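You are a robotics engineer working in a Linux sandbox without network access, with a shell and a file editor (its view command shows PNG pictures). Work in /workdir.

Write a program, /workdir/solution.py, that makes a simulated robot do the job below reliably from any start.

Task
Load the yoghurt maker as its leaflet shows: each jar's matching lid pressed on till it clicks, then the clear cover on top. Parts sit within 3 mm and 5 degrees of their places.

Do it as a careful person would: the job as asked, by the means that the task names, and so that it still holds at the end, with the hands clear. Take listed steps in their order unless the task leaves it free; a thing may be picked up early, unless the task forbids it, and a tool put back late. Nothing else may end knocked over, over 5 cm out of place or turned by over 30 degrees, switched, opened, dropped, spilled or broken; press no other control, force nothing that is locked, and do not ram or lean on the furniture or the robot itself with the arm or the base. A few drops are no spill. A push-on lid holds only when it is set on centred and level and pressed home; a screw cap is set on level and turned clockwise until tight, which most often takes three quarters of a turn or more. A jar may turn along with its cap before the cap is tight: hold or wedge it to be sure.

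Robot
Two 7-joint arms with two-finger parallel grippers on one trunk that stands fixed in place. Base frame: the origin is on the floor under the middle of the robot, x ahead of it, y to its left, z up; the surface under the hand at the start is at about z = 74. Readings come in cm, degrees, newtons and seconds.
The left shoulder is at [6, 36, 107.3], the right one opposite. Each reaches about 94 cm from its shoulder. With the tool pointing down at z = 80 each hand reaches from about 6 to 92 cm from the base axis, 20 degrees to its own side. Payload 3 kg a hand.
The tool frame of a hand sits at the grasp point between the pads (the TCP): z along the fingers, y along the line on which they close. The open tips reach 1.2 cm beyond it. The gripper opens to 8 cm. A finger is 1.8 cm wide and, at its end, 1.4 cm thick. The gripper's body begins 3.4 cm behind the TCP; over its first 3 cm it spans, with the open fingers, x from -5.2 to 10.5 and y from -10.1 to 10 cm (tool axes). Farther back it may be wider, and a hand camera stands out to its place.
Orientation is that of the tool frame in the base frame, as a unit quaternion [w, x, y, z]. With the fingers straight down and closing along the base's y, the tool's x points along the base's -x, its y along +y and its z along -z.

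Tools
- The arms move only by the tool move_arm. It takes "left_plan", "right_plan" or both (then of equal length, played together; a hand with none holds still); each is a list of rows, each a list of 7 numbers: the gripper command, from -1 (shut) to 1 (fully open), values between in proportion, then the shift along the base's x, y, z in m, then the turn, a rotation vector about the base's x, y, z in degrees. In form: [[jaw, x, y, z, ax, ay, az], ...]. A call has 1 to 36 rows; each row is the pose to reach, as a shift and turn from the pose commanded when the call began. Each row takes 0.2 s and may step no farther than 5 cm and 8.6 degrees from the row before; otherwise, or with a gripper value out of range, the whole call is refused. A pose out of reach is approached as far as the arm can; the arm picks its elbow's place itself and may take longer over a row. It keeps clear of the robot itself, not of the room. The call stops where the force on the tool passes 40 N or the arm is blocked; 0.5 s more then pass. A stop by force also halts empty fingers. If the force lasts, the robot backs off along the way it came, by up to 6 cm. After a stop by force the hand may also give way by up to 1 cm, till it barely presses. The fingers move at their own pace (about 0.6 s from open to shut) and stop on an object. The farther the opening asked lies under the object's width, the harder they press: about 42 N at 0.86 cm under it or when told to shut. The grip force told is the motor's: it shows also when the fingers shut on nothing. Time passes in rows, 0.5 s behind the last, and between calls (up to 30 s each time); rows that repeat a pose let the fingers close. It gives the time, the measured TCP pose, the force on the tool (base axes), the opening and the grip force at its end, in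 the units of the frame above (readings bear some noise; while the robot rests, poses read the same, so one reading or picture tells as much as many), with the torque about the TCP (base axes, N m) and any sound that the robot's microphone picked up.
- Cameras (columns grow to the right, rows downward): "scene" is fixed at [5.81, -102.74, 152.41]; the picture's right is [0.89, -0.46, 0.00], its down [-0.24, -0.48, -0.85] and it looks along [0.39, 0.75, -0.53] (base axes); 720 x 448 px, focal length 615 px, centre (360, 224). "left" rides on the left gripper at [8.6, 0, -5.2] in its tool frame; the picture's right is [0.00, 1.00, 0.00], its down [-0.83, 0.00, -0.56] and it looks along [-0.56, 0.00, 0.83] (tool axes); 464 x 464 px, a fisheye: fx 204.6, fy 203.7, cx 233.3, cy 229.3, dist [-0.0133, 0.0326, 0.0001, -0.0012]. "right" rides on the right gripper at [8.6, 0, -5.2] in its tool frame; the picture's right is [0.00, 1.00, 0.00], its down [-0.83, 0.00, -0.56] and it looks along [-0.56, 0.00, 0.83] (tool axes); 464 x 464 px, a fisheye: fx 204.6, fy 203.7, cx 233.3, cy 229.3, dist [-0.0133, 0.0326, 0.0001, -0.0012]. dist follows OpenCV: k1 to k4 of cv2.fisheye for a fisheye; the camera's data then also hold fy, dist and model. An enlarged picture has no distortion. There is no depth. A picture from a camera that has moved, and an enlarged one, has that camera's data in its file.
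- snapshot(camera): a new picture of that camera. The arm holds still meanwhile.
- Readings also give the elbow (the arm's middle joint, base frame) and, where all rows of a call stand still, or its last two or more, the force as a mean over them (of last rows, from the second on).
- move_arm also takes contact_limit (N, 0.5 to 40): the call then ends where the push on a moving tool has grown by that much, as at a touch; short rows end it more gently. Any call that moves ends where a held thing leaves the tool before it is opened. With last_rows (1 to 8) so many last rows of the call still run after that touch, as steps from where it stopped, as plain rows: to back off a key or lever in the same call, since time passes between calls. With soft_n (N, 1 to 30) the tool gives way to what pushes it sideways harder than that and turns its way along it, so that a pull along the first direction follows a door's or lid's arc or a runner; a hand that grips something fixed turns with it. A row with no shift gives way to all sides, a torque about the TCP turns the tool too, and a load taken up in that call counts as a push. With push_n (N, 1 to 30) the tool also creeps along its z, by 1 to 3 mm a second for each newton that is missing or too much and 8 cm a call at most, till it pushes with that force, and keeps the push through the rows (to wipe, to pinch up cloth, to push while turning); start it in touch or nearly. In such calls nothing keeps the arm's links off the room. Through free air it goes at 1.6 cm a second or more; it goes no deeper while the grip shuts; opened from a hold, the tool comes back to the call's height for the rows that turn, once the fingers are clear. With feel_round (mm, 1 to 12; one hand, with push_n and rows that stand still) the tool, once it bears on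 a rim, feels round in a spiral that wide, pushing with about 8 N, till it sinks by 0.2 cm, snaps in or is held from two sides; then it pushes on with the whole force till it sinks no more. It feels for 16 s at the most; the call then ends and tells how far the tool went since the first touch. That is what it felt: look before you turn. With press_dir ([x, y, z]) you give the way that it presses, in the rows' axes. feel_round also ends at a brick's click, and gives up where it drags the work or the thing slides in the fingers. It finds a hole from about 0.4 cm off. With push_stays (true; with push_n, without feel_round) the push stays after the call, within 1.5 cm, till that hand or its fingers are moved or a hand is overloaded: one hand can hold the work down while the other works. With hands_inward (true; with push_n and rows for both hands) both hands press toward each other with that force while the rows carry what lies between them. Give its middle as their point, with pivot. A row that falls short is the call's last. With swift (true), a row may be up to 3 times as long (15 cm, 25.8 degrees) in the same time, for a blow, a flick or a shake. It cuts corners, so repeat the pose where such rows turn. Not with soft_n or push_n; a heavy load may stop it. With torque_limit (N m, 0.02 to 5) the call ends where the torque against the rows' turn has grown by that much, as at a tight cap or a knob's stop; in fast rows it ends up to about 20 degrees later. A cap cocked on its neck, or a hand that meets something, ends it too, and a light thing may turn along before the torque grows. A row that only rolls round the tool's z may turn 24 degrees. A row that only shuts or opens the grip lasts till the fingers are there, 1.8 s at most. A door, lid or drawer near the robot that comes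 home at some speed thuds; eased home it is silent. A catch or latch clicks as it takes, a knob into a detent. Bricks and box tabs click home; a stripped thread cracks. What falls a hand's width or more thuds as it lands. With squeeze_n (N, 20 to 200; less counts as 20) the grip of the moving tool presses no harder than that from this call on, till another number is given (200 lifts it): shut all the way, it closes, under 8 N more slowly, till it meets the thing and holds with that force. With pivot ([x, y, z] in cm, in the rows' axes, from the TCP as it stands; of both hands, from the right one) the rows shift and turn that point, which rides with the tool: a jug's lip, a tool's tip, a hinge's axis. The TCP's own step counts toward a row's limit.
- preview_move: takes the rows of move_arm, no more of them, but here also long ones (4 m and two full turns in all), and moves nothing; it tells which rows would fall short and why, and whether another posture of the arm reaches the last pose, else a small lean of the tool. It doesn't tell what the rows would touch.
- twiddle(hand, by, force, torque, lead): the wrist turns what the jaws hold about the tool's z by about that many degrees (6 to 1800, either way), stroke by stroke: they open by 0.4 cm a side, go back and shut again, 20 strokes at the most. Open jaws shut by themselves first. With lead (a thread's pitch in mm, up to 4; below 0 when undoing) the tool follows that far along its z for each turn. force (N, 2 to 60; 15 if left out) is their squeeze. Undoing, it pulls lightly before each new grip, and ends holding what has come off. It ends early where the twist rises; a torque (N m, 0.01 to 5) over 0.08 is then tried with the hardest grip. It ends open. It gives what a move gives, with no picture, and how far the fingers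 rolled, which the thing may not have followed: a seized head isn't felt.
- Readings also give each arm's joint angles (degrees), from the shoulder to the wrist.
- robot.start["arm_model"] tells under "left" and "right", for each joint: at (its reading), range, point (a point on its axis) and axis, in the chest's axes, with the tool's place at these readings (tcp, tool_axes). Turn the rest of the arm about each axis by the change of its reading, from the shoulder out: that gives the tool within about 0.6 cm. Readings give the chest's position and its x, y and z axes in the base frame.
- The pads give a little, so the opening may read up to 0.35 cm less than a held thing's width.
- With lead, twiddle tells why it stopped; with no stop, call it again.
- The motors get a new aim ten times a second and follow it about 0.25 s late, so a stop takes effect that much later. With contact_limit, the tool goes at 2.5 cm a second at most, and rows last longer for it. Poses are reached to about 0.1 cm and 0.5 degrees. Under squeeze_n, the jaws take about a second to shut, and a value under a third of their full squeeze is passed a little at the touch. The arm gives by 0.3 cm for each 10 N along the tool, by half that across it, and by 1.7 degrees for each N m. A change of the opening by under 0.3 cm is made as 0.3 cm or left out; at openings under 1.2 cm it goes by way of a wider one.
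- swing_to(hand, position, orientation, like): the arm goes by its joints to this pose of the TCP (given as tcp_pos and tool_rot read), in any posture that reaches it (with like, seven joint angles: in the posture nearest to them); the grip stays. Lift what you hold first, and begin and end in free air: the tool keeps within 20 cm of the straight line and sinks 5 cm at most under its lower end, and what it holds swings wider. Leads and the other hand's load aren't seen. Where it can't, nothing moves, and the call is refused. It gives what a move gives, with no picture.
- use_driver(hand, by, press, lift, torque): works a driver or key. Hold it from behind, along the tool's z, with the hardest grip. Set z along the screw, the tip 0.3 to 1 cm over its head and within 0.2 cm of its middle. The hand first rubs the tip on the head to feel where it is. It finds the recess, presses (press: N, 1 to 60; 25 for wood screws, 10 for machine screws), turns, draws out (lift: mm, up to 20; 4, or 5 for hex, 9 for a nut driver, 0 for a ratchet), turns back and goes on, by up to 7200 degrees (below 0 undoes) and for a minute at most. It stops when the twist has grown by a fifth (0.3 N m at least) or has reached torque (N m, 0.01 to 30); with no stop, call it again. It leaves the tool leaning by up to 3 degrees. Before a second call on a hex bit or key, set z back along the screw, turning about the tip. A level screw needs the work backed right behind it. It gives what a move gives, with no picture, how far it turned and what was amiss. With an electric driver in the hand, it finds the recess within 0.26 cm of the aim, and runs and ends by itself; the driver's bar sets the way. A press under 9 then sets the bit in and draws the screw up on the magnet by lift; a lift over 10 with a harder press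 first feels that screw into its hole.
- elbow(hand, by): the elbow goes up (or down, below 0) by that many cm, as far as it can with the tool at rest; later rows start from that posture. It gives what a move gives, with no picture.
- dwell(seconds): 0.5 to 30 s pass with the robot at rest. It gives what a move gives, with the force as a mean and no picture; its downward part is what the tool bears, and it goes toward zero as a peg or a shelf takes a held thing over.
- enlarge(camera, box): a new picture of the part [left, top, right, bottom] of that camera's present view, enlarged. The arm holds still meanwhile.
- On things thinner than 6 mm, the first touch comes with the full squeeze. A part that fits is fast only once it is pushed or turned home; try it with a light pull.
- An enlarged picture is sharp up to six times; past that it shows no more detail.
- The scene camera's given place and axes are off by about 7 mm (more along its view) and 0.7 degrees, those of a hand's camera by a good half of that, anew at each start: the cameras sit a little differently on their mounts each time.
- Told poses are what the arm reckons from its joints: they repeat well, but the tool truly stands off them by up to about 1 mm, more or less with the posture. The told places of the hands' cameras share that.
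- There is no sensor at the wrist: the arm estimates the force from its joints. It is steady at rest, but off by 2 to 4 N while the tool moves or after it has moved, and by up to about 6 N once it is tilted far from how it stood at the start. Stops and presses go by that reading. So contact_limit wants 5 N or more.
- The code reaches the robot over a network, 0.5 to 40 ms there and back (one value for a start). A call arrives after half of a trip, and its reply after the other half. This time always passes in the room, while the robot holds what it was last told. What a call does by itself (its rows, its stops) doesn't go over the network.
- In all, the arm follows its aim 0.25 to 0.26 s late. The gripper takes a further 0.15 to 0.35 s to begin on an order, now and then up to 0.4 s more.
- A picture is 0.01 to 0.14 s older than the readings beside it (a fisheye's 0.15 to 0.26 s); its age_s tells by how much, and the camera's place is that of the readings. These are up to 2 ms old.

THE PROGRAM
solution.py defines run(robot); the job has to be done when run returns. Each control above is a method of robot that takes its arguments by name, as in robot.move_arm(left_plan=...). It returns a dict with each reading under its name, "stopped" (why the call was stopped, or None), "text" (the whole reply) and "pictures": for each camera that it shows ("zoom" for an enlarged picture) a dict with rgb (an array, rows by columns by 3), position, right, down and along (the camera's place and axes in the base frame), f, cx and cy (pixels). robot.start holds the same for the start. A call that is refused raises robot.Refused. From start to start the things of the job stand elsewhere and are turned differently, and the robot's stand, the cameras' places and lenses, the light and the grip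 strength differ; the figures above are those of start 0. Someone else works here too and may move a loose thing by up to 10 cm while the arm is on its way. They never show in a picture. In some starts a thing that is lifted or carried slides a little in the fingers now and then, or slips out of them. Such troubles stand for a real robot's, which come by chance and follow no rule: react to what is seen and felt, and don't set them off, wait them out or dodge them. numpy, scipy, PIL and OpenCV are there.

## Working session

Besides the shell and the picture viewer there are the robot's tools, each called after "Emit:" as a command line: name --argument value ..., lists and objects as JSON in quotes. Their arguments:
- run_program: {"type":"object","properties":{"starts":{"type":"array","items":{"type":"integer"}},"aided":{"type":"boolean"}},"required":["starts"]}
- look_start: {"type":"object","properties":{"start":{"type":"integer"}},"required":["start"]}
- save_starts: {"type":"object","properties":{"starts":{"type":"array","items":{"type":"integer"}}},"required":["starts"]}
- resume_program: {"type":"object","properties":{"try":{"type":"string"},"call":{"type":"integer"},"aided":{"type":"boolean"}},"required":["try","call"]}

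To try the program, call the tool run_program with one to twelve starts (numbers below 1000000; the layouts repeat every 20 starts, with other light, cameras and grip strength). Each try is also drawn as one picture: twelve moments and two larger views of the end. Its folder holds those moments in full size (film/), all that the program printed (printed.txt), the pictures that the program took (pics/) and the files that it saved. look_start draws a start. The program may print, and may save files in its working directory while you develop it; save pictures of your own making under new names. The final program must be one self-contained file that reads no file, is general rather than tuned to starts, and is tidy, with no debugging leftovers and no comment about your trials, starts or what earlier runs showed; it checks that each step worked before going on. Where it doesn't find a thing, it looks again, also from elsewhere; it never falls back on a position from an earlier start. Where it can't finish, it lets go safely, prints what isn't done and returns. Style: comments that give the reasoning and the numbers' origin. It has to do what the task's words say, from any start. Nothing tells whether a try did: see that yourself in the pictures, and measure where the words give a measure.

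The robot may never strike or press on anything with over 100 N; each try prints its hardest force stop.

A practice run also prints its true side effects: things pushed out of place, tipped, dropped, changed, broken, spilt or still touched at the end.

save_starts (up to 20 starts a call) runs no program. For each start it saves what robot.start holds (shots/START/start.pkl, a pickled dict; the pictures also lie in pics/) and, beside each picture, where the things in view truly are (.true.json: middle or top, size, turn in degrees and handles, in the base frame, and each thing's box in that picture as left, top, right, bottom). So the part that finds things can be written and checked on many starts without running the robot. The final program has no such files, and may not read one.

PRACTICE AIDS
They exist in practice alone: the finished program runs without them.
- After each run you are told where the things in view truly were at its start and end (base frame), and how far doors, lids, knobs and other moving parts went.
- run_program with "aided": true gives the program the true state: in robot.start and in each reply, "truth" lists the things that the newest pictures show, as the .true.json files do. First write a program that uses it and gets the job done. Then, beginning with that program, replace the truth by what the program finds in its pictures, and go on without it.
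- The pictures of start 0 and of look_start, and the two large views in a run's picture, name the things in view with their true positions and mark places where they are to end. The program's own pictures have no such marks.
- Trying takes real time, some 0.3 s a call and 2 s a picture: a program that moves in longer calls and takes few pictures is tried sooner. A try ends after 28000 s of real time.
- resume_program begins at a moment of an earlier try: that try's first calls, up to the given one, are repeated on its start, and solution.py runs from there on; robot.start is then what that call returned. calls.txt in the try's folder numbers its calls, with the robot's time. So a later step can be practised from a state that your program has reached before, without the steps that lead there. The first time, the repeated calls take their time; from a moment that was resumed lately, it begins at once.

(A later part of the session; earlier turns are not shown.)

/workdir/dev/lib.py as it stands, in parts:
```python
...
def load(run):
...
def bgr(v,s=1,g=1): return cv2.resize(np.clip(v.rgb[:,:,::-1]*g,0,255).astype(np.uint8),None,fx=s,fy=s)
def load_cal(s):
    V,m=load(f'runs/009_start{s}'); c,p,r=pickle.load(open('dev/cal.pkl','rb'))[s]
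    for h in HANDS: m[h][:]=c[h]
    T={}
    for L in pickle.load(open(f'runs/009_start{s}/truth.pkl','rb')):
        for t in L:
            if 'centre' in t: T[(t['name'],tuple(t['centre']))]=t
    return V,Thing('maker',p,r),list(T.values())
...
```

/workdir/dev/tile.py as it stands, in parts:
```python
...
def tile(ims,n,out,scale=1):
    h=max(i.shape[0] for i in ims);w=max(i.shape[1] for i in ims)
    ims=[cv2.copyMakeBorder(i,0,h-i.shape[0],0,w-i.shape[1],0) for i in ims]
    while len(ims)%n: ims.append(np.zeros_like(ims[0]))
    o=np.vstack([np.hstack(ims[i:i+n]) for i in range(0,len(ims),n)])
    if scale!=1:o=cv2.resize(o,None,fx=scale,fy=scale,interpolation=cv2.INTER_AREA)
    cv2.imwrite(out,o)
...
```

```bash
cd /workdir && for f in dev/t3.py dev/t4.py dev/t5.py dev/t6.py dev/tile.py solution.py; do echo "=== $f"; cat $f; done; ls -la runs/009_start2 runs/006_start4 shots/0 shots/0/*; python3 -c "
import json,glob
for f in glob.glob('shots/0/**/*.true.json',recursive=True)[:1]:
    print(open(f).read()[:3000])"
```

```text
=== dev/t3.py
from lib import *
from scipy.optimize import minimize
CIRCLES['jar']=[(2.6,1.95,0,1.),(2.6,3.8,0,1.),(2.34,4.35,1,1.),(2.34,.3,-1,1.),(2.33,6.1,1,.5),(2.6,4.8,0,.5),(2.58,.05,-1,.5)]
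WALLS['jar']=[(2.6,1.95,3.8,1.),(2.34,.3,1.8,1.)]
data=[]
for s,ax in((18,[1,0,0]),(7,[1,0,0]),(12,[1,-.1,0]),(3,[.94,.16,.33]),(2,[.4,0.05,.9])):
    V,mk,T=load_cal(s); t=[t for t in T if 'yoghurt jar' in t['name'] and t['tilt']>5][0]
    Z=[v for v in V if v.tag=='oddz' and v.hand=='left']; R=upright_to(unit(np.array(ax,float)))
    data.append([Thing('jar',np.array(t['centre'])-3.1*R[:,2],R),Z,np.array(t['centre']),True])
for s in(2,3,7,10,12,18):
    V,mk,T=load_cal(s); t=[t for t in T if t['name']=='white yoghurt jar'][0]
    Z=[v for v in V if v.tag=='wjz']
    data.append([Thing('jar',np.array([*t['centre'][:2],75.2]),np.eye(3)),Z,np.array(t['centre']),False])
V,m=load('runs/005_start4'); m['left'][:]=pickle.load(open('dev/cal4.pkl','rb'))[0]
mk=fit_maker(Thing('maker',np.array([73.75,12.4,75.2]),about_z(-82.3)),[v for v in V if v.tag=='calz'],mounts=[m['left']]); print(mk.pos,m['left'],mk.score); c4=m['left'].copy()
pickle.dump((c4,mk.pos,mk.rot),open('dev/cal4b.pkl','wb'))
data.append([Thing('jar',np.array([59.3,29.2,75.2]),np.eye(3)),V[23:25],np.array([59.3,29.2,78.3]),False])
for it in range(3):
    for d in data: d[0]=refine(d[0],d[1],.12 if d[3] else [.1,.1,0],3 if d[3] else 0,rounds=12)
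    C=list(CIRCLES['jar']);W=list(WALLS['jar']);nC=[];nW=[];info=[]
    for c in C:
        def f(x,all=False):
            CIRCLES['jar']=[(x[0],x[1],c[2],1.)];WALLS['jar']=[]
            v=[match('jar',d[0].pos[None],d[0].rot[None],d[1],spacing=.1,blur=.03)[0] for d in data]
            return np.array(v) if all else -np.mean(v)
        x=min(grid(c[0]+np.arange(-.08,.081,.02),c[1]+np.arange(-.12,.121,.03)),key=f) ; nC.append((round(float(x[0]),3),round(float(x[1]),3),c[2],c[3])); info.append(f(x,1))
    CIRCLES['jar']=nC;WALLS['jar']=W
    print(nC)
for c,i in zip(nC,info): print(c,i)
for d in data: print(d[0].at([0,0,3.1])-d[2],round(d[0].lean,1),round(d[0].score,2))
tile([overlay(data[i][1][0],[data[i][0]]) for i in (0,4,8,11)]+[overlay(data[11][1][1],[data[11][0]]),overlay(data[10][1][0],[data[10][0]])],3,'dev/a.png')
=== dev/t4.py
from lib import *
from scipy.ndimage import maximum_filter
c4,p4,r4=pickle.load(open('dev/cal4b.pkl','rb'))
V5,m=load('runs/005_start4'); m['left'][:]=c4
V6,m=load('runs/006_start4'); m['left'][:]=c4
def scan(kind,data,rs,zs,whole):
    C,W=CIRCLES[kind],WALLS[kind]; M=np.zeros((len(zs),len(rs)))
    for k,r in enumerate(rs):
        CIRCLES[kind]=[(r,0,whole,1.)]; WALLS[kind]=[]
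        for j,Z in data: M[:,k]+=match(kind,j.pos+zs[:,None]*j.axis,np.tile(j.rot,(len(zs),1,1)),Z,spacing=.1)/len(data)
    CIRCLES[kind],WALLS[kind]=C,W
    pk=np.argwhere((M==maximum_filter(M,7))&(M>.25)); print(kind,whole,[(round(rs[b],2).item(),round(zs[a],2).item(),round(M[a,b],2).item()) for a,b in pk])
data=[(refine(Thing('lid',np.array([54.4,12.5,75.2]),np.eye(3)),V5[26:28],[.1,.1,0.1],0),V5[26:28])]
for i,p in((14,[71.05,4.4,82.6]),(19,[70.1,11.8,82.6])): data.append((refine(Thing('lid',np.array(p),np.eye(3)),[V6[i]],[.1,.1,.1],0),[V6[i]]))
for s in (3,10,12):
    V,mk,T=load_cal(s); t=[t for t in T if 'lid' in t['name'] and t['tilt']>5][0]; Z=[v for v in V if v.tag=='oddz' and v.hand=='right']
    j=refine(Thing('lid',np.array(t['centre'])-[0,0,.65],np.eye(3)),Z,.2,[12,12,0],rounds=14); data.append((j,Z)); print(t['tilt'],j.at([0,0,.65])-t['centre'])
for j,Z in data: print(j.pos,round(j.lean,1),round(j.score,2))
scan('lid',data,np.arange(2.5,3,.02),np.arange(-.3,1.6,.03),1);scan('lid',data,np.arange(2.5,3,.02),np.arange(-.3,.5,.03),0)
ims=[overlay(data[i][1][0],[data[i][0]]) for i in (0,4)]
data=[]
for s in (2,7,10,12):
    V,mk,T=load_cal(s); t=[t for t in T if t['name']=='clear cover'][0]; Z=[v for v in V if v.tag=='covz']
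    j=refine(Thing('cover',np.array([*t['centre'][:2],75.2]),mk.rot),Z,[.2,.2,0],0); print(j.pos-t['centre'],j.score); data.append((j,Z))
    v=Z[0]
    for k,sg in grid([0,1],[-1,1]):
        o=[]
        for z in(0,5.6):
            ds=np.arange(-.8,.5,.02); al=np.linspace(-1,1,40)*(COVER_HALF[1-k]-2)
            P=np.zeros((len(ds),40,3)); P[...,k]=sg*(COVER_HALF[k]+ds[:,None]); P[...,1-k]=al; P[...,2]=z; P=j.at(P)
            uv=v.project(P); du,dv=np.moveaxis(v.project(P+.05*j.rot[:,1-k])-uv,-1,0); f=lookup(v.edges(),uv)
            a=((f[...,0]*(dv*dv-du*du)-f[...,1]*2*du*dv)/(du*du+dv*dv)).mean(1)
            o.append([(round(ds[i],2).item(),round(a[i],2).item()) for i in np.where((a==maximum_filter(a,7))&(a>.15))[0]])
        print('   ',k,sg,o)
scan('cover',data,np.arange(1,1.6,.02),np.arange(5,8.3,.04),1);scan('cover',data,np.arange(1,1.6,.02),np.arange(5,8.3,.04),0)
im=overlay(data[1][1][0],[data[1][0]],3)[650:1114,470:934]; ims.append(im)
ims+=[bgr(V6[21],1,1.5),bgr(V6[22],1,1.5),bgr(data[2][1][0],1,1.5)]
tile(ims,3,'dev/a.png')
=== dev/t5.py
from lib import *
from scipy.ndimage import maximum_filter
INSIDE={'jar':grid([-1,0,1.],[-1,0,1.],[2.5,4.]),'lid':grid([-1.2,0,1.2],[-1.2,0,1.2],[1.]),'cover':grid([-.5,.5],[-.5,.5],[7.3])}
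def logcol(v,P):
    P=P[v.sees(P)]
    return np.median(np.log(lookup(v.rgb,v.project(P))+3),0) if len(P)>2 else None
for s in (2,3,7,10,12,18):
    V,mk,T=load_cal(s); F=[v for v in V if v.tag=='sv']; S=[F[i] for i in(0,1,5,6)]
    deck=mk.at(grid([-3.75,3.75],np.arange(-6,6.1),[DECK]))
    ref={h:np.median([c for c in [logcol(v,deck) for v in F if v.hand==h] if c is not None],0) for h in HANDS}
    print(s,{h:(ref[h]-ref[h][1]).round(2).tolist() for h in HANDS})
    xs=mk.pos[0]+np.arange(-35,30,.5); ys=mk.pos[1]+np.arange(-50,50,.5)
    for kind in('lid','jar'):
        t0=time.time(); P=grid(xs,ys,[75.2])
        sc=np.concatenate([match(kind,p,np.tile(np.eye(3),(len(p),1,1)),S,blur=.2,spacing=.9) for p in np.array_split(P,20)]).reshape(len(xs),-1)
        pk=np.argwhere(sc==maximum_filter(sc,9)); pk=pk[np.argsort(-sc[pk[:,0],pk[:,1]])[:11]]; dt=time.time()-t0
        o=[]
        for a,b in pk:
            j=refine(Thing(kind,np.array([xs[a],ys[b],75.2]),np.eye(3)),S,[.25,.25,0],0,rounds=5,tries=48)
            d,t=min(((np.linalg.norm(np.array(t['centre'][:2])-j.pos[:2]),t['name']) for t in T))
            c=np.median([c-ref[v.hand] for v in S for c in [logcol(v,j.at(INSIDE[kind]))] if c is not None],0)
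            n=(t[0]+('L' if 'lid' in t else 'J')+f'{d:.1f}') if d<3 and 'jar' in t else '--'
            o.append(f"{n} {sc[a,b]:.2f} {j.score:.2f} ({c[0]-c[1]:.2f} {c[2]-c[1]:.2f} {c.mean():.1f})")
        print('  ',kind,round(dt,1),' | '.join(o))
=== dev/t6.py
from lib import *
from scipy.optimize import minimize
ims=[]
for s in (7,10,18):
    V,mk,T=load_cal(s); F=[v for v in V if v.tag=='sv']; Z=[v for v in V if v.tag=='svz'][1]
    b=[t for t in T if t['name']=='long wooden board'][0]; Rb=about_z(b['yaw'])
    def frame(x): 
        R=about_z(b['yaw']+x[1])@turn([x[2],0,0]); return np.array([*b['centre'][:2],74])+Rb@[0,x[0],0],R
    def rect(v,x,us,vs):
        o,R=frame(x); P=o+grid(us,vs,[0.])@R.T; P=P.reshape(len(us),-1,3); return lookup(v.rgb,v.project(P)),v.sees(P)
    def cost(x,sig):
        us,vs=np.arange(-15,15,.2),np.arange(3,22,.2); a,ma=rect(Z,x,us,vs); c=0
        hp=lambda a:(lambda g:cv2.GaussianBlur(g,(0,0),sig)-cv2.GaussianBlur(g,(0,0),4*sig))(np.log(a.mean(-1)+5))
        for v in (F[0],F[5],F[6],F[1]):
            bb,mb=rect(v,x,us,vs); m=ma&mb; c-=np.corrcoef(hp(a)[m],hp(bb)[m])[0,1]
        return c
    x=min(grid(np.arange(22,30,1.5),np.arange(-12,13,4.),[50.,58]),key=lambda x:cost(x,4))
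    for sig in(3,1): r=minimize(cost,x,args=(sig,),method='Nelder-Mead',options=dict(initial_simplex=x+np.vstack([[0,0,0],np.diag([.5,2,2])]),xatol=.02,fatol=1e-3)); x=r.x
    print(s,x,r.fun,frame(x)[0])
    a,_=rect(Z,x,np.arange(-25,25,.075),np.arange(36,-2,-.075)); im=np.ascontiguousarray(np.clip(a.transpose(1,0,2)[...,::-1]*1.2,0,255).astype(np.uint8))
    for u in range(-25,25,5): cv2.line(im,(int((u+25)/.075),0),(int((u+25)/.075),12),(0,0,255),1); cv2.putText(im,str(u),(int((u+25)/.075),24),0,.4,(0,0,255))
    for u in range(0,36,5): cv2.line(im,(0,int((36-u)/.075)),(12,int((36-u)/.075)),(0,0,255),1); cv2.putText(im,str(u),(14,int((36-u)/.075)),0,.4,(0,0,255))
    ims.append(im)
    g=a.transpose(1,0,2); L=np.log(g+3)
    for nm,m in(('pink',L[...,0]-L[...,1]>np.median(L[...,0]-L[...,1])+.25),('green',(L[...,1]-L[...,2]>.3)&(L[...,1]>L[...,0]+.05))):
        n,lab,st,c=cv2.connectedComponentsWithStats(m.astype(np.uint8))
        print(nm,[(round(c[i,0]*.075-25,2).item(),round(36-c[i,1]*.075,2).item(),round(np.sqrt(st[i,4]/np.pi)*.075,2).item()) for i in range(1,n) if 600<st[i,4]<1500 and c[i,1]>300 and c[i,0]>350])
tile(ims[:2],2,'dev/a.png')
=== dev/tile.py
import pickle,cv2,numpy as np,sys
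def tile(ims,n,out,scale=1):
    h=max(i.shape[0] for i in ims);w=max(i.shape[1] for i in ims)
    ims=[cv2.copyMakeBorder(i,0,h-i.shape[0],0,w-i.shape[1],0) for i in ims]
    while len(ims)%n: ims.append(np.zeros_like(ims[0]))
    o=np.vstack([np.hstack(ims[i:i+n]) for i in range(0,len(ims),n)])
    if scale!=1:o=cv2.resize(o,None,fx=scale,fy=scale,interpolation=cv2.INTER_AREA)
    cv2.imwrite(out,o)
if __name__=='__main__':
    P=pickle.load(open(sys.argv[1],'rb')); idx=eval(sys.argv[2])
    tile([P[i]['rgb'][:,:,::-1].copy() for i in idx],int(sys.argv[3]),sys.argv[4],float(sys.argv[5]) if len(sys.argv)>5 else 1)
=== solution.py
import numpy as np, cv2, pickle
from scipy.spatial.transform import Rotation as Rot
R0=np.diag([-1.,1,-1])
def ori(yaw,tilt=0,roll=0):
    return Rot.from_euler('ZYX',[yaw,-tilt,roll],degrees=True).as_matrix()@R0
class B:
    def __init__(s,robot):
        s.r=robot; s.last=robot.start; s.jaw={'left':1,'right':1}; s.pics=[]; s.truth=robot.start.get('truth')
    def call(s,name,**k):
        r=getattr(s.r,name)(**k)
        if 'left_tcp_pos' in r: s.last=r
        if r.get('truth'): s.truth=r['truth']
        return r
    def pose(s,h):
        q=s.last[h+'_tool_rot']
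        return np.array(s.last[h+'_tcp_pos'],float),Rot.from_quat([*q[1:],q[0]]).as_matrix()
    def go(s,h,p,R=None,jaw=None,step=4.0,hold=1,**k):
        if jaw is not None: s.jaw[h]=jaw
        p0,Rc=s.pose(h)
        if R is None: R=Rc
        d=np.array(p,float)-p0; rv=Rot.from_matrix(R@Rc.T).as_rotvec(degrees=True)
        n=int(max(1,np.ceil(np.linalg.norm(d)/step),np.ceil(np.linalg.norm(rv)/8)))
        rows=[[s.jaw[h],*(d*i/n/100),*(rv*i/n)] for i in range(1,n+1)]
        rows+=[rows[-1]]*hold
        r=s.call('move_arm',**{h+'_plan':[[float(x) for x in w] for w in rows]},**k)
        if r['stopped']: print('stopped',r['stopped'])
        return r
    def keep(s,r,tag):
        for c,p in r['pictures'].items():
            s.pics.append(dict(p,tag=tag,cam=c,state={k:v for k,v in s.last.items() if k not in('pictures','text','truth')}))
    def snap(s,c,tag=''):
        r=s.call('snapshot',camera=c); s.keep(r,tag); return r
    def zoom(s,c,box,tag=''):
        r=s.call('enlarge',camera=c,box=[int(x) for x in box]); s.keep(r,tag); return r
    def fish_px(s,h,P):
        p,R=s.pose(h); c=p+R@[8.6,0,-5.2]
        A=R@np.array([[0,1,0],[-.827,0,-.562],[-.562,0,.827]]).T
        v=A.T@(np.array(P)-c); th=np.arctan2(np.hypot(*v[:2]),v[2])
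        th=th*(1-.0133*th**2+.0326*th**4)
        return np.array([233.3,229.3])+204.3*th*v[:2]/np.hypot(*v[:2])
    def zoom_at(s,h,P,half,tag=''):
        u=s.fish_px(h,P)
        return s.zoom(h,[max(0,u[0]-half),max(0,u[1]-half),min(464,u[0]+half),min(464,u[1]+half)],tag)
    def scene_at(s,P,half,tag=''):
        c=s.r.start['pictures']['scene']; v=np.array(P)-c['position']
        u=np.array([c['cx'],c['cy']])+c['f']*np.array([v@c['right'],v@c['down']])/(v@c['along'])
        return s.zoom('scene',[max(0,u[0]-half*1.6),max(0,u[1]-half),min(720,u[0]+half*1.6),min(448,u[1]+half)],tag)
    def save(s): pickle.dump(s.pics,open('pics.pkl','wb'))
    def find(s,name): return [t for t in s.truth if t['name']==name]
def run(robot):
    b=B(robot); T0=b.truth
    b.keep(robot.start,'start')
    mk=b.find('yoghurt maker')[0]; M=np.array(mk['centre']); M[2]=0
    b.go('right',[44,-40,108]); 
    def view(h,cam,yaw,tilt,tag,zoom=None):
        R=ori(yaw,tilt); p=np.array(cam)-R@[8.6,0,-5.2]
        b.go(h,p,R,hold=2); b.snap(h,tag)
        if zoom is not None: b.zoom_at(h,*zoom,tag+'z')
    Mz=M+[0,0,79.5]
    view('left',M+[-14,28,108],0,0,'sv')
    view('left',M+[-10,8,108],0,0,'sv',(Mz,80))
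    view('left',M+[-14,4,106],0,22,'sv',(M+[26,0,86],130))
    view('left',M+[-6,13,100],-70,-10,'sv',(Mz,100))
    view('left',M+[-9,-10,100],60,0,'sv',(Mz,100))
    odd=[t for t in T0 if 'yoghurt jar' in t['name'] and t['tilt']>5]
    for t in odd:
        C=np.array(t['centre'])
        view('left',C+[-14,0,20],0,10,'odd',(C,45))
        view('left',C+[-12,10,20],-40,10,'odd',(C,45))
    for t in b.find('white yoghurt jar')[:1]:
        C=np.array(t['centre']); 
        if C[0]<78: view('left',C+[-8.6,0,15],0,0,'wj',(C,50))
    b.go('left',[44,38,108],ori(0))
    view('right',M+[-14,-30,108],0,0,'sv')
    view('right',M+[-14,-10,108],0,0,'sv',(Mz,80))
    view('right',M+[-10,-16,100],70,10,'sv',(Mz,100))
    for t in [t for t in b.truth if 'lid' in t['name'] and t['tilt']>5]:
        C=np.array(t['centre'])
        view('right',C+[-8.6,0,16],0,0,'odd',(C,45))
    for t in b.find('clear cover'):
        C=np.array(t['centre'])
        view('right',C+[-10,0,20],0,0,'cov',(C,110))
    pickle.dump((T0,b.truth),open('truth.pkl','wb'))
    b.save()
-rw-r--r-- 1 agent agent 2264299 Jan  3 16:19 shots/0/start.pkl

runs/006_start4:
total 17304
drwxr-xr-x  2 agent agent     4096 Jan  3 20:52 .
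drwxr-xr-x 15 agent agent     4096 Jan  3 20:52 ..
-rw-r--r--  1 agent agent     1465 Jan  1  1970 calls.txt
-rw-r--r--  1 agent agent  1507564 Jan  1  1970 film.png
-rw-r--r--  1 agent agent 16176732 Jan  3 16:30 pics.pkl
-rw-r--r--  1 agent agent     5237 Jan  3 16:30 printed.txt
-rw-r--r--  1 agent agent     5359 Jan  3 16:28 solution.py

runs/009_start2:
total 17440
drwxr-xr-x  2 agent agent     4096 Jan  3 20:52 .
drwxr-xr-x 15 agent agent     4096 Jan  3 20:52 ..
-rw-r--r--  1 agent agent      656 Jan  1  1970 calls.txt
-rw-r--r--  1 agent agent  1326453 Jan  1  1970 film.png
-rw-r--r--  1 agent agent 16499068 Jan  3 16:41 pics.pkl
-rw-r--r--  1 agent agent        0 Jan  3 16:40 printed.txt
-rw-r--r--  1 agent agent     4105 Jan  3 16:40 solution.py
-rw-r--r--  1 agent agent     4677 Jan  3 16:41 truth.pkl

shots/0:
total 2224
drwxr-xr-x  3 agent agent    4096 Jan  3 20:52 .
drwxr-xr-x 22 agent agent    4096 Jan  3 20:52 ..
drwxr-xr-x  2 agent agent    4096 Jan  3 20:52 pics
-rw-r--r--  1 agent agent 2264299 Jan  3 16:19 start.pkl

shots/0/pics:
total 1124
drwxr-xr-x 2 agent agent   4096 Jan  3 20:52 .
drwxr-xr-x 3 agent agent   4096 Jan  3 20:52 ..
-rw-r--r-- 1 agent agent    269 Jan  1  1970 000_left.json
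-rw-r--r-- 1 agent agent 329107 Jan  1  1970 000_left.png
-rw-r--r-- 1 agent agent   2477 Jan  1  1970 000_left.true.json
-rw-r--r-- 1 agent agent    268 Jan  1  1970 000_right.json
-rw-r--r-- 1 agent agent 314552 Jan  1  1970 000_right.png
-rw-r--r-- 1 agent agent   2521 Jan  1  1970 000_right.true.json
-rw-r--r-- 1 agent agent    196 Jan  1  1970 000_scene.json
-rw-r--r-- 1 agent agent 470481 Jan  1  1970 000_scene.png
-rw-r--r-- 1 agent agent   2523 Jan  1  1970 000_scene.true.json
{"time_s": 0.0, "things": [{"name": "yoghurt maker", "centre": [68.9, -8.8, 77.5], "size": [24.0, 16.6, 4.7], "yaw": -102.0, "tilt": 0, "foot_top_z": [75.2, 79.9], "box": [368, 203, 474, 289]}, {"name": "white yoghurt jar", "centre": [65.0, 30.0, 78.3], "size": [5.2, 5.2, 6.2], "yaw": -30.0, "tilt": 0, "foot_top_z": [75.2, 81.4], "box": [318, 157, 338, 186]}, {"name": "white yoghurt jar", "centre": [81.2, 9.2, 78.3], "size": [5.2, 5.2, 6.2], "yaw": -75.0, "tilt": 0, "foot_top_z": [75.2, 81.4], "box": [411, 177, 433, 205]}, {"name": "pink yoghurt jar", "centre": [66.0, 19.4, 78.3], "size": [5.2, 5.2, 6.2], "yaw": -102.0, "tilt": 0, "foot_top_z": [75.2, 81.4], "box": [338, 173, 359, 204]}, {"name": "pink yoghurt jar", "centre": [65.3, 10.5, 78.3], "size": [5.2, 5.2, 6.2], "yaw": -16.0, "tilt": 0, "foot_top_z": [75.2, 81.4], "box": [352, 189, 374, 220]}, {"name": "green yoghurt jar", "centre": [80.1, 16.9, 78.3], "size": [5.2, 5.2, 6.2], "yaw": -102.0, "tilt": 0, "foot_top_z": [75.2, 81.4], "box": [392, 166, 413, 195]}, {"name": "green yoghurt jar", "centre": [52.1, 21.5, 78.3], "size": [5.2, 5.2, 6.2], "yaw": -103.0, "tilt": 0, "foot_top_z": [75.2, 81.4], "box": [283, 181, 306, 213]}, {"name": "clear cover", "centre": [63.4, -34.4, 79.1], "size": [22.4, 15.0, 7.8], "yaw": -102.0, "tilt": 0, "foot_top_z":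 [75.2, 83.0], "box": [408, 267, 532, 378]}, {"name": "white jar lid", "centre": [52.7, -13.4, 75.8], "size": [5.6, 5.6, 1.3], "yaw": -19.0, "tilt": 0, "foot_top_z": [75.2, 76.5], "box": [348, 270, 375, 292]}, {"name": "white jar lid", "centre": [52.3, 10.0, 75.8], "size": [5.6, 5.6, 1.3], "yaw": -102.0, "tilt": 0, "foot_top_z": [75.2, 76.5], "box": [302, 219, 326, 236]}, {"name": "pink jar lid", "centre": [45.1, -26.7, 75.8], "size": [5.6, 5.6, 1.3], "yaw": 137.0, "tilt": 0, "foot_top_z": [75.2, 76.5], "box": [343, 319, 373, 344]}, {"name": "pink jar lid", "centre": [53.3, -2.9, 75.8], "size": [5.6, 5.6, 1.3], "yaw": -102.0, "tilt": 0, "foot_top_z": [75.2, 76.5], "box": [329, 245, 355, 264]}, {"name": "green jar lid", "centre": [40.3, -37.9, 75.8], "size": [5.6, 5.6, 1.3], "yaw": 29.0, "tilt": 0, "foot_top_z": [75.2, 76.5], "box": [346, 365, 380, 395]}, {"name": "green jar lid", "centre": [46.9, 1.2, 75.8], "size": [5.6, 5.6, 1.3], "yaw": -6.0, "tilt": 0, "foot_top_z": [75.2, 76.5], "box": [295, 243, 321, 262]}, {"name": "long wooden board", "centre": [62.0, -7.3, 74.6], "size": [77.0, 34.0, 1.2], "yaw": -102.0, "tilt": 0, "foot_top_z": [74.0, 75.2], "box": [283, 171, 544, 407]}]}
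```

View /workdir/dev/a.png

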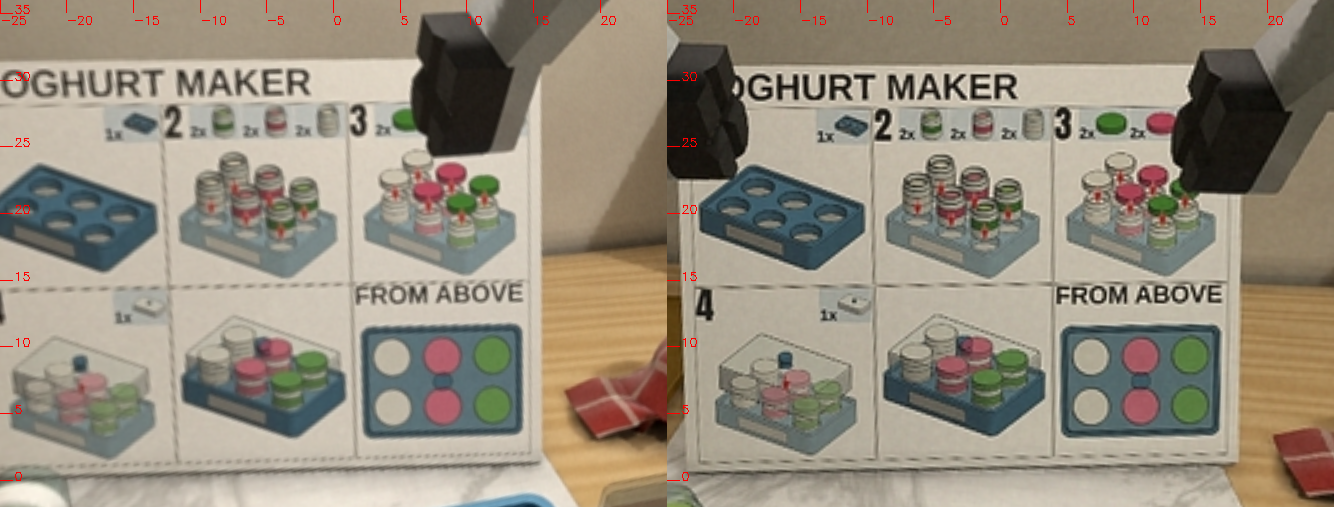

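```bash
cd /workdir && cat > dev/v.py <<'E'
from lib import *
V,mk,T=load_cal(18); F=[v for v in V if v.tag=='sv']; O=[v for v in V if v.tag=='odd']
tile([bgr(v,1,1.2) for v in [F[0],F[1],F[2],F[5],F[6],O[0]]],3,'dev/a.png')
E
python3 dev/v.py; python3 - <<'E'
import json,glob
for s in range(20):
    T={}
    for f in glob.glob(f'/workdir/shots/{s}/pics/*.true.json'):
        for t in json.load(open(f))['things']:
            if 'centre' in t: T[(t['name'],tuple(t['centre']))]=t
    sh={'yoghurt maker':'M','clear cover':'C','long wooden board':'B'}
    o=[]
    for t in sorted(T.values(),key=lambda t:(t['name'].split()[-1],t['name'])):
        n=sh.get(t['name'],t['name'][0]+('J' if t['name'].endswith('jar') else 'L' if t['name'].endswith('lid') else t['name']))
        o.append(f"{n}({t['centre'][0]:.0f},{t['centre'][1]:.0f}"+(f";{t['yaw']:.0f})" if n in'MCB' else ')')+('*' if t.get('tilt',0)>5 else ''))
    print(s,' '.join(o))
E
```

```text
0 B(62,-7;-102) C(63,-34;-102) gJ(80,17) gJ(52,22) pJ(66,19) pJ(65,10) wJ(65,30) wJ(81,9) gL(40,-38) gL(47,1) pL(45,-27) pL(53,-3) wL(53,-13) wL(52,10) M(69,-9;-102)
1 B(65,6;-81) C(76,-19;-81) gJ(75,34) gJ(52,27) pJ(52,38) pJ(69,25) wJ(77,43) wJ(78,27) gL(58,-32) gL(60,-1) pL(59,-18) pL(48,6) wL(58,-10) wL(48,18) M(72,7;-81)
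2 C(73,-20;-78) gJ(62,32) gJ(47,22) pJ(46,39) pJ(57,21) wJ(71,42) wJ(75,30)* ccrank knob(85,-41) gL(53,-32) gL(53,-4) pL(61,-19) pL(54,6) wL(57,-12) wL(48,-13) M(68,6;-78) rred napkin(94,-21)
3 B(62,2;-85) C(71,-24;-85) gJ(72,30) gJ(49,4) pJ(55,34) pJ(66,16) wJ(64,34) wJ(82,18)* gL(49,-37)* gL(50,-4) pL(50,-23) pL(46,26) wL(54,-13) wL(45,12) M(71,-0;7)
4 B(67,11;-82) C(77,-14;-82) gJ(77,40) gJ(59,29) pJ(63,39) pJ(68,30) wJ(65,49) wJ(76,30) ccrank knob(88,-35) gL(60,-27) gL(58,4) pL(55,-16) pL(54,12) wL(59,-4) wL(50,25) M(74,12;-82)
5 B(54,-4;-96) C(58,-31;-96) gJ(69,22) gJ(42,23) pJ(52,24) pJ(59,14) wJ(59,26) wJ(38,0) gL(42,-38) gL(46,-10) pL(43,-25) pL(46,1) wL(37,-14) wL(45,16) M(60,-5;-96) rred napkin(76,-38)
6 B(70,9;-76) C(83,-14;-76) gJ(75,39) gJ(60,26) pJ(58,35) pJ(67,33) wJ(64,44) wJ(60,11) gL(67,-28) gL(58,3) pL(69,-10) pL(50,30) wL(57,-9) wL(53,22) M(76,11;-76)
7 B(65,-4;-95) C(70,-30;-95) gJ(73,23) gJ(52,21) pJ(62,28) pJ(65,15) wJ(71,33) wJ(90,14)* gL(46,-33) gL(49,-8) pL(56,-8) pL(57,1) wL(49,-19) wL(54,9) M(72,-4;-95)
8 B(65,16;-80) C(76,-9;-80) gJ(76,46) gJ(58,40) pJ(64,51) pJ(67,36) wJ(55,49) wJ(74,36) gL(55,-22) gL(50,14) pL(64,-11) pL(60,21) wL(62,9) wL(50,25) M(76,18;-77)
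9 B(57,-9;-94) C(62,-36;-94) ggreen tea glass(93,22) gJ(71,17) gJ(50,11) pJ(57,22) pJ(61,14) wJ(44,21) wJ(73,7) gL(41,-42) gL(42,-14) pL(42,-32) pL(42,-1) wL(46,-23) wL(41,9) M(64,-10;-94)
10 B(61,-0;-90) C(68,-26;-90) gJ(74,27) gJ(75,20) pJ(67,36) pJ(46,14) wJ(75,34) wJ(57,26) gL(54,-39)* gL(54,-5) pL(52,-23) pL(47,23) wL(52,-14) wL(49,6) M(68,-0;-90)
11 B(67,-3;-93) C(72,-30;-93) gJ(81,24) gJ(54,19) pJ(72,23) pJ(83,14) wJ(68,32) wJ(62,17) ccrank knob(78,-53) gL(51,-37) gL(61,-10) pL(49,-26) pL(57,-0) wL(60,-21) wL(58,8) M(74,-4;-93)
12 B(61,-1;-102) C(62,-28;-102) gJ(82,23) gJ(69,19) pJ(52,30) pJ(53,22) wJ(71,34) wJ(87,12)* gL(38,-36)* gL(53,-5) pL(44,-24) pL(48,5) wL(49,-13) wL(48,14) M(68,-2;-102) rred napkin(80,-37)
13 B(51,7;-88) C(59,-19;-88) gJ(63,35) gJ(44,22) pJ(53,39) pJ(55,26) wJ(38,34) wJ(66,26) gL(47,-24) gL(42,1) pL(38,-17) pL(35,10) wL(42,-8) wL(35,19) M(58,8;-88) rred napkin(79,-24)
14 B(57,8;-86) C(65,-17;-86) gJ(68,36) gJ(40,27) pJ(46,42) pJ(59,30) wJ(57,41) wJ(71,29) gL(46,-29) gL(48,2) pL(51,-13) pL(41,9) wL(42,-7) wL(43,19) M(64,9;-86) rred napkin(85,-22)
15 B(66,-3;-94) C(71,-30;-94) gJ(83,23) gJ(55,21) pJ(63,29) pJ(71,15) wJ(72,29) wJ(80,15) gL(54,-39) gL(56,-8) pL(51,-25) pL(51,2) wL(64,-13) wL(54,11) M(74,2;-9) rred napkin(90,-36)
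16 B(44,5;-90) C(51,-21;-90) gJ(57,33) gJ(37,23) pJ(51,42) pJ(48,24) wJ(38,36) wJ(57,24) yyoghurt maker leaflet(79,7) gL(29,-34)* gL(35,-1) pL(35,-18) pL(27,0) wL(30,-9) wL(28,20) M(51,5;-90)
17 C(76,-6;-78) gJ(70,47) gJ(45,40) pJ(67,56) pJ(64,39) wJ(56,46) wJ(72,39) gL(66,-22)* gL(56,10) pL(55,-8) pL(56,19) wL(60,2) wL(49,26) M(71,19;-78)
18 B(49,10;-83) C(59,-15;-83) ggreen tea glass(78,48) gJ(68,35)* gJ(35,29) pJ(37,38) pJ(47,31) wJ(52,46) wJ(59,30) gL(38,-24) gL(40,3) pL(37,-15) pL(39,11) wL(35,-5) wL(34,20) M(54,12;-90)
19 B(54,10;-103) C(55,-17;-103) gJ(72,34) gJ(42,30) pJ(76,41) pJ(60,29) wJ(62,41) wJ(50,24) yyoghurt maker leaflet(90,4) gL(35,-26)* gL(43,7) pL(37,-10) pL(45,15) wL(41,-2) wL(46,37) M(61,9;-103)
```

View /workdir/dev/a.png

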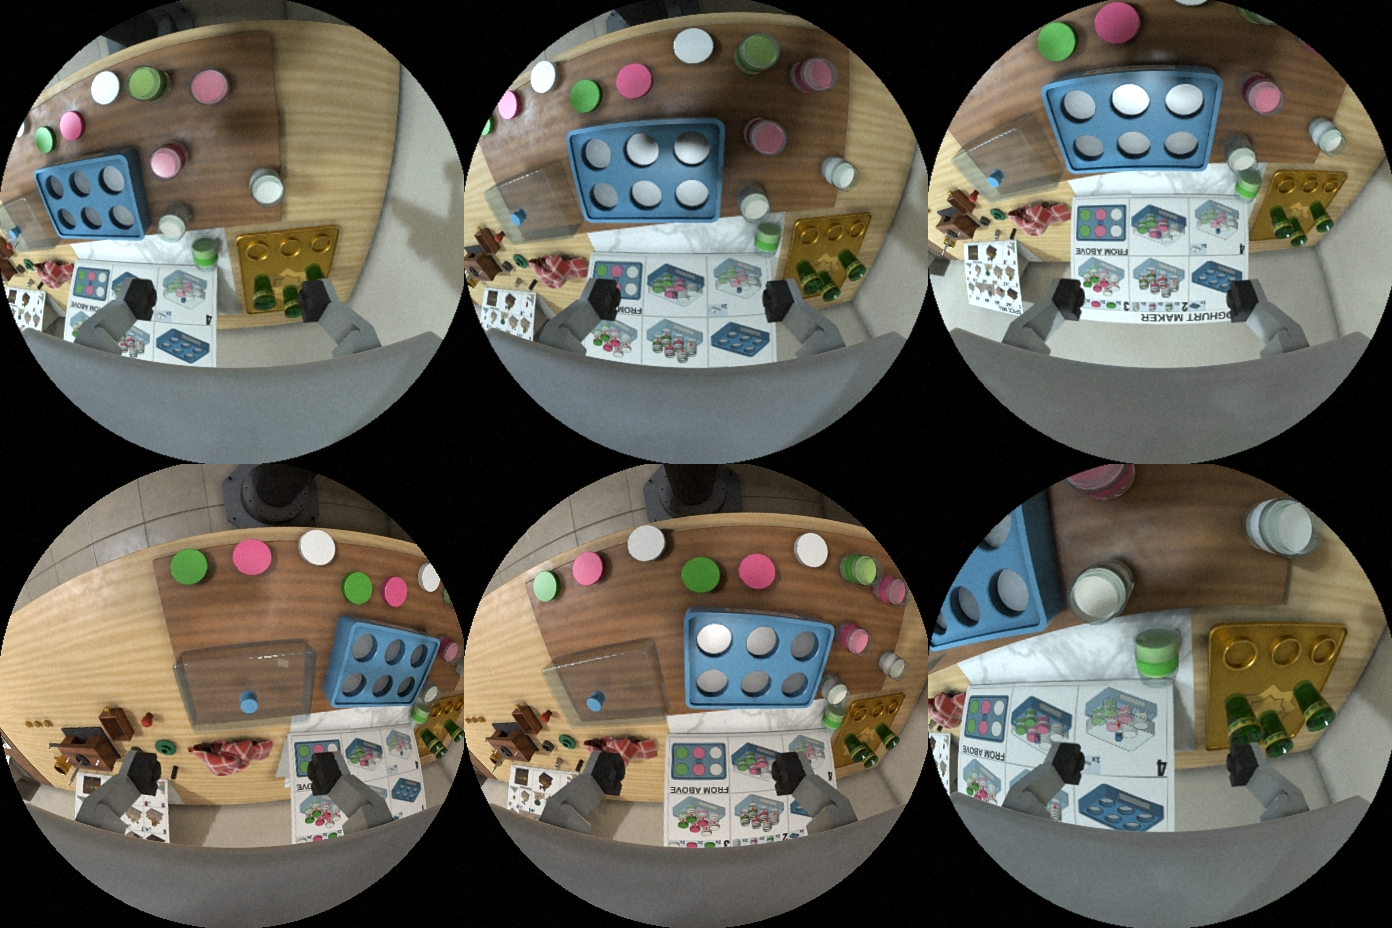

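```bash
cd /workdir && python3 - <<'E'
import pickle
for s in (0,5,13):
    S=pickle.load(open(f'shots/{s}/start.pkl','rb'))
    if s==0:
        print(S.keys()); print(S['arm_model']['left']); print({k:v for k,v in S['pictures']['left'].items() if k!='rgb'})
    print(S['chest position'],S['left_tcp_pos'],S['right_tcp_pos'],S['left_tool_rot'])
E
grep -h -i -A3 "fall short" runs/*/printed.txt | cut -c1-600 | head -20; grep -h -i "stopped\|heard" runs/*/printed.txt | cut -c1-300 | sort | uniq -c | sort -rn | head
```

```text
dict_keys(['stopped', 'text', 'time_s', 'left_tcp_pos', 'left_tool_rot', 'left_ft_force', 'left_torque', 'left_finger_gap', 'left_gripper_force', 'left_joint angles', 'left_elbow', 'right_tcp_pos', 'right_tool_rot', 'right_ft_force', 'right_torque', 'right_finger_gap', 'right_gripper_force', 'right_joint angles', 'right_elbow', 'chest position', 'chest axes', 'pictures', 'arm_model'])
{'at': [10.14, 7.87, 4.46, 105.79, -0.69, 66.39, 14.83], 'range': [[-164.0, 164.0], [-99.0, 99.0], [-164.0, 164.0], [6.0, 174.0], [-164.0, 164.0], [-33.0, 179.0], [-209.0, 119.0]], 'point': [[6.0, 36.0, 0.0], [6.0, 36.0, 0.0], [10.26, 35.24, 31.3], [18.17, 33.17, 30.18], [55.4, 23.42, 22.34], [55.4, 23.42, 22.34], [63.9, 21.17, 11.64]], 'axis': [[0.0, 0.0, -1.0], [0.176, 0.9844, 0.0], [-0.1348, 0.0241, -0.9906], [0.2514, 0.9678, -0.0107], [-0.8856, 0.2345, 0.4008], [0.2561, 0.9667, 0.0004], [0.0002, -0.0005, 1.0]], 'slides': [False, False, False, False, False, False, False], 'tcp': [63.9, 21.17, 1.64], 'tool_axes': [[-1.0, 0.0001, 0.0002], [0.0001, 1.0, 0.0005], [-0.0002, 0.0005, -1.0]]}
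{'position': array([ 55.22,  21.2 , 114.16]), 'right': array([-0.0011,  1.    ,  0.0014]), 'down': array([8.266e-01, 2.000e-04, 5.627e-01]), 'along': array([ 0.5627,  0.0017, -0.8266]), 'f': 204.6, 'cx': 233.3, 'cy': 229.3, 'fy': 203.7, 'dist': array([-0.0133,  0.0326,  0.0001, -0.0012]), 'model': 'fisheye', 'age_s': 0.227}
[-0.02, -0.02, 107.29] [63.88, 21.17, 108.95] [51.09, -24.03, 111.08] [0.0, 0.0, 1.0, 0.0]
[0.0, 0.0, 107.3] [58.92, 32.38, 104.43] [56.76, -20.06, 102.29] [0.0, -0.001, 1.0, 0.0]
[-0.01, 0.0, 107.29] [48.28, 34.9, 102.62] [52.01, -12.16, 109.69] [0.0, 0.0, 1.0, 0.0]
{'stopped': None, 'text': 'left hand would fall short: row 1 (row 1: the arm is stretched; short by 6.7 cm and 0.0 degrees; no clear posture reaches the last pose from here)', 'left hand would fall short': 'row 1 (row 1: the arm is stretched; short by 6.7 cm and 0.0 degrees; no clear posture reaches the last pose from here)', 'truth': [{'name': 'yoghurt maker', 'centre': [73.8, 12.4, 77.5], 'size': [24.0, 16.6, 4.7], 'yaw': -82.0, 'tilt': 0, 'foot_top_z': [75.2, 79.9]}, {'name': 'white yoghurt jar', 'centre': [65.1, 48.7, 78.3], 'size': [5.2, 5.2, 6.2], 'yaw': -166.0, 'tilt': 0, 'foot_top_z': 
      2 [[75.2, 76.5], [82.6, 83.9]] ['stopped', 'text', 'time_s', "left joints allow a turn about the tool's z of", 'chest position', 'chest axes', 'truth', 'pictures']
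      1 {'stopped': None, 'time_s': 1.1, 'left_tcp_pos': [52.83, 39.07, 96.8], 'left_tool_rot': [0.0, -0.001, 1.0, 0.0], 'left_ft_force': [2.2, -0.6, 1.2], 'left_torque': [0.0, 0.28, 0.09], 'left_finger_gap': 8.01, 'left_gripper_force': 0.1, 'left_joint angles': [-5.1, -4.8, 1.4, 140.9, 0.2, 43.8, -3.8], 'l
      1 {'stopped': None, 'text': 'left hand would fall short: row 1 (row 1: the arm is stretched; short by 6.7 cm and 0.0 degrees; no clear posture reaches the last pose from here)', 'left hand would fall short': 'row 1 (row 1: the arm is stretched; short by 6.7 cm and 0.0 degrees; no clear posture reaches
      1 touch 78.1 stopped in row 7 (left hand): the force on the tool changed by as much as was asked; the commanded pose now lies on the row's line, as far along as the tool got [70.23, 11.84, 85.03] [-0.3, 0.1, 0.5] 5.46 31.1 {}
      1 touch 58.9 stopped in row 10 (left hand): the force on the tool changed by as much as was asked; the commanded pose now lies on the row's line, as far along as the tool got [71.05, 4.44, 84.17] [0.1, -0.6, 0.8] 5.53 30.9 {}
      1 time_s: 65.1 | tcp_pos: [71.16, 4.35, 84.04] | mean force: [-4.42, 3.6, 19.72] | finger_gap: 5.53 | heard: snap [82.5, 83.8]
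      1 time_s: 58.0 | left_tcp_pos: [71.03, 4.43, 85.02] | left_ft_force: [0.9, -0.8, 1.8] | left_torque: [0.1, 0.14, -0.03] | left_finger_gap: 5.53 | left_gripper_force: 30.7 | stopped in row 6 (left hand): the force on the tool changed by as much as was asked; the commanded pose now lies on the row's lin
      1 stopped stopped in row 7 (left hand): the force on the tool changed by as much as was asked; the commanded pose now lies on the row's line, as far along as the tool got
      1 stopped stopped in row 5 (left hand): the force on the tool changed by as much as was asked; the commanded pose now lies on the row's line, as far along as the tool got
      1 stopped stopped in row 2 (right hand): the force on the tool changed by as much as was asked; the commanded pose now lies on the row's line, as far along as the tool got
```

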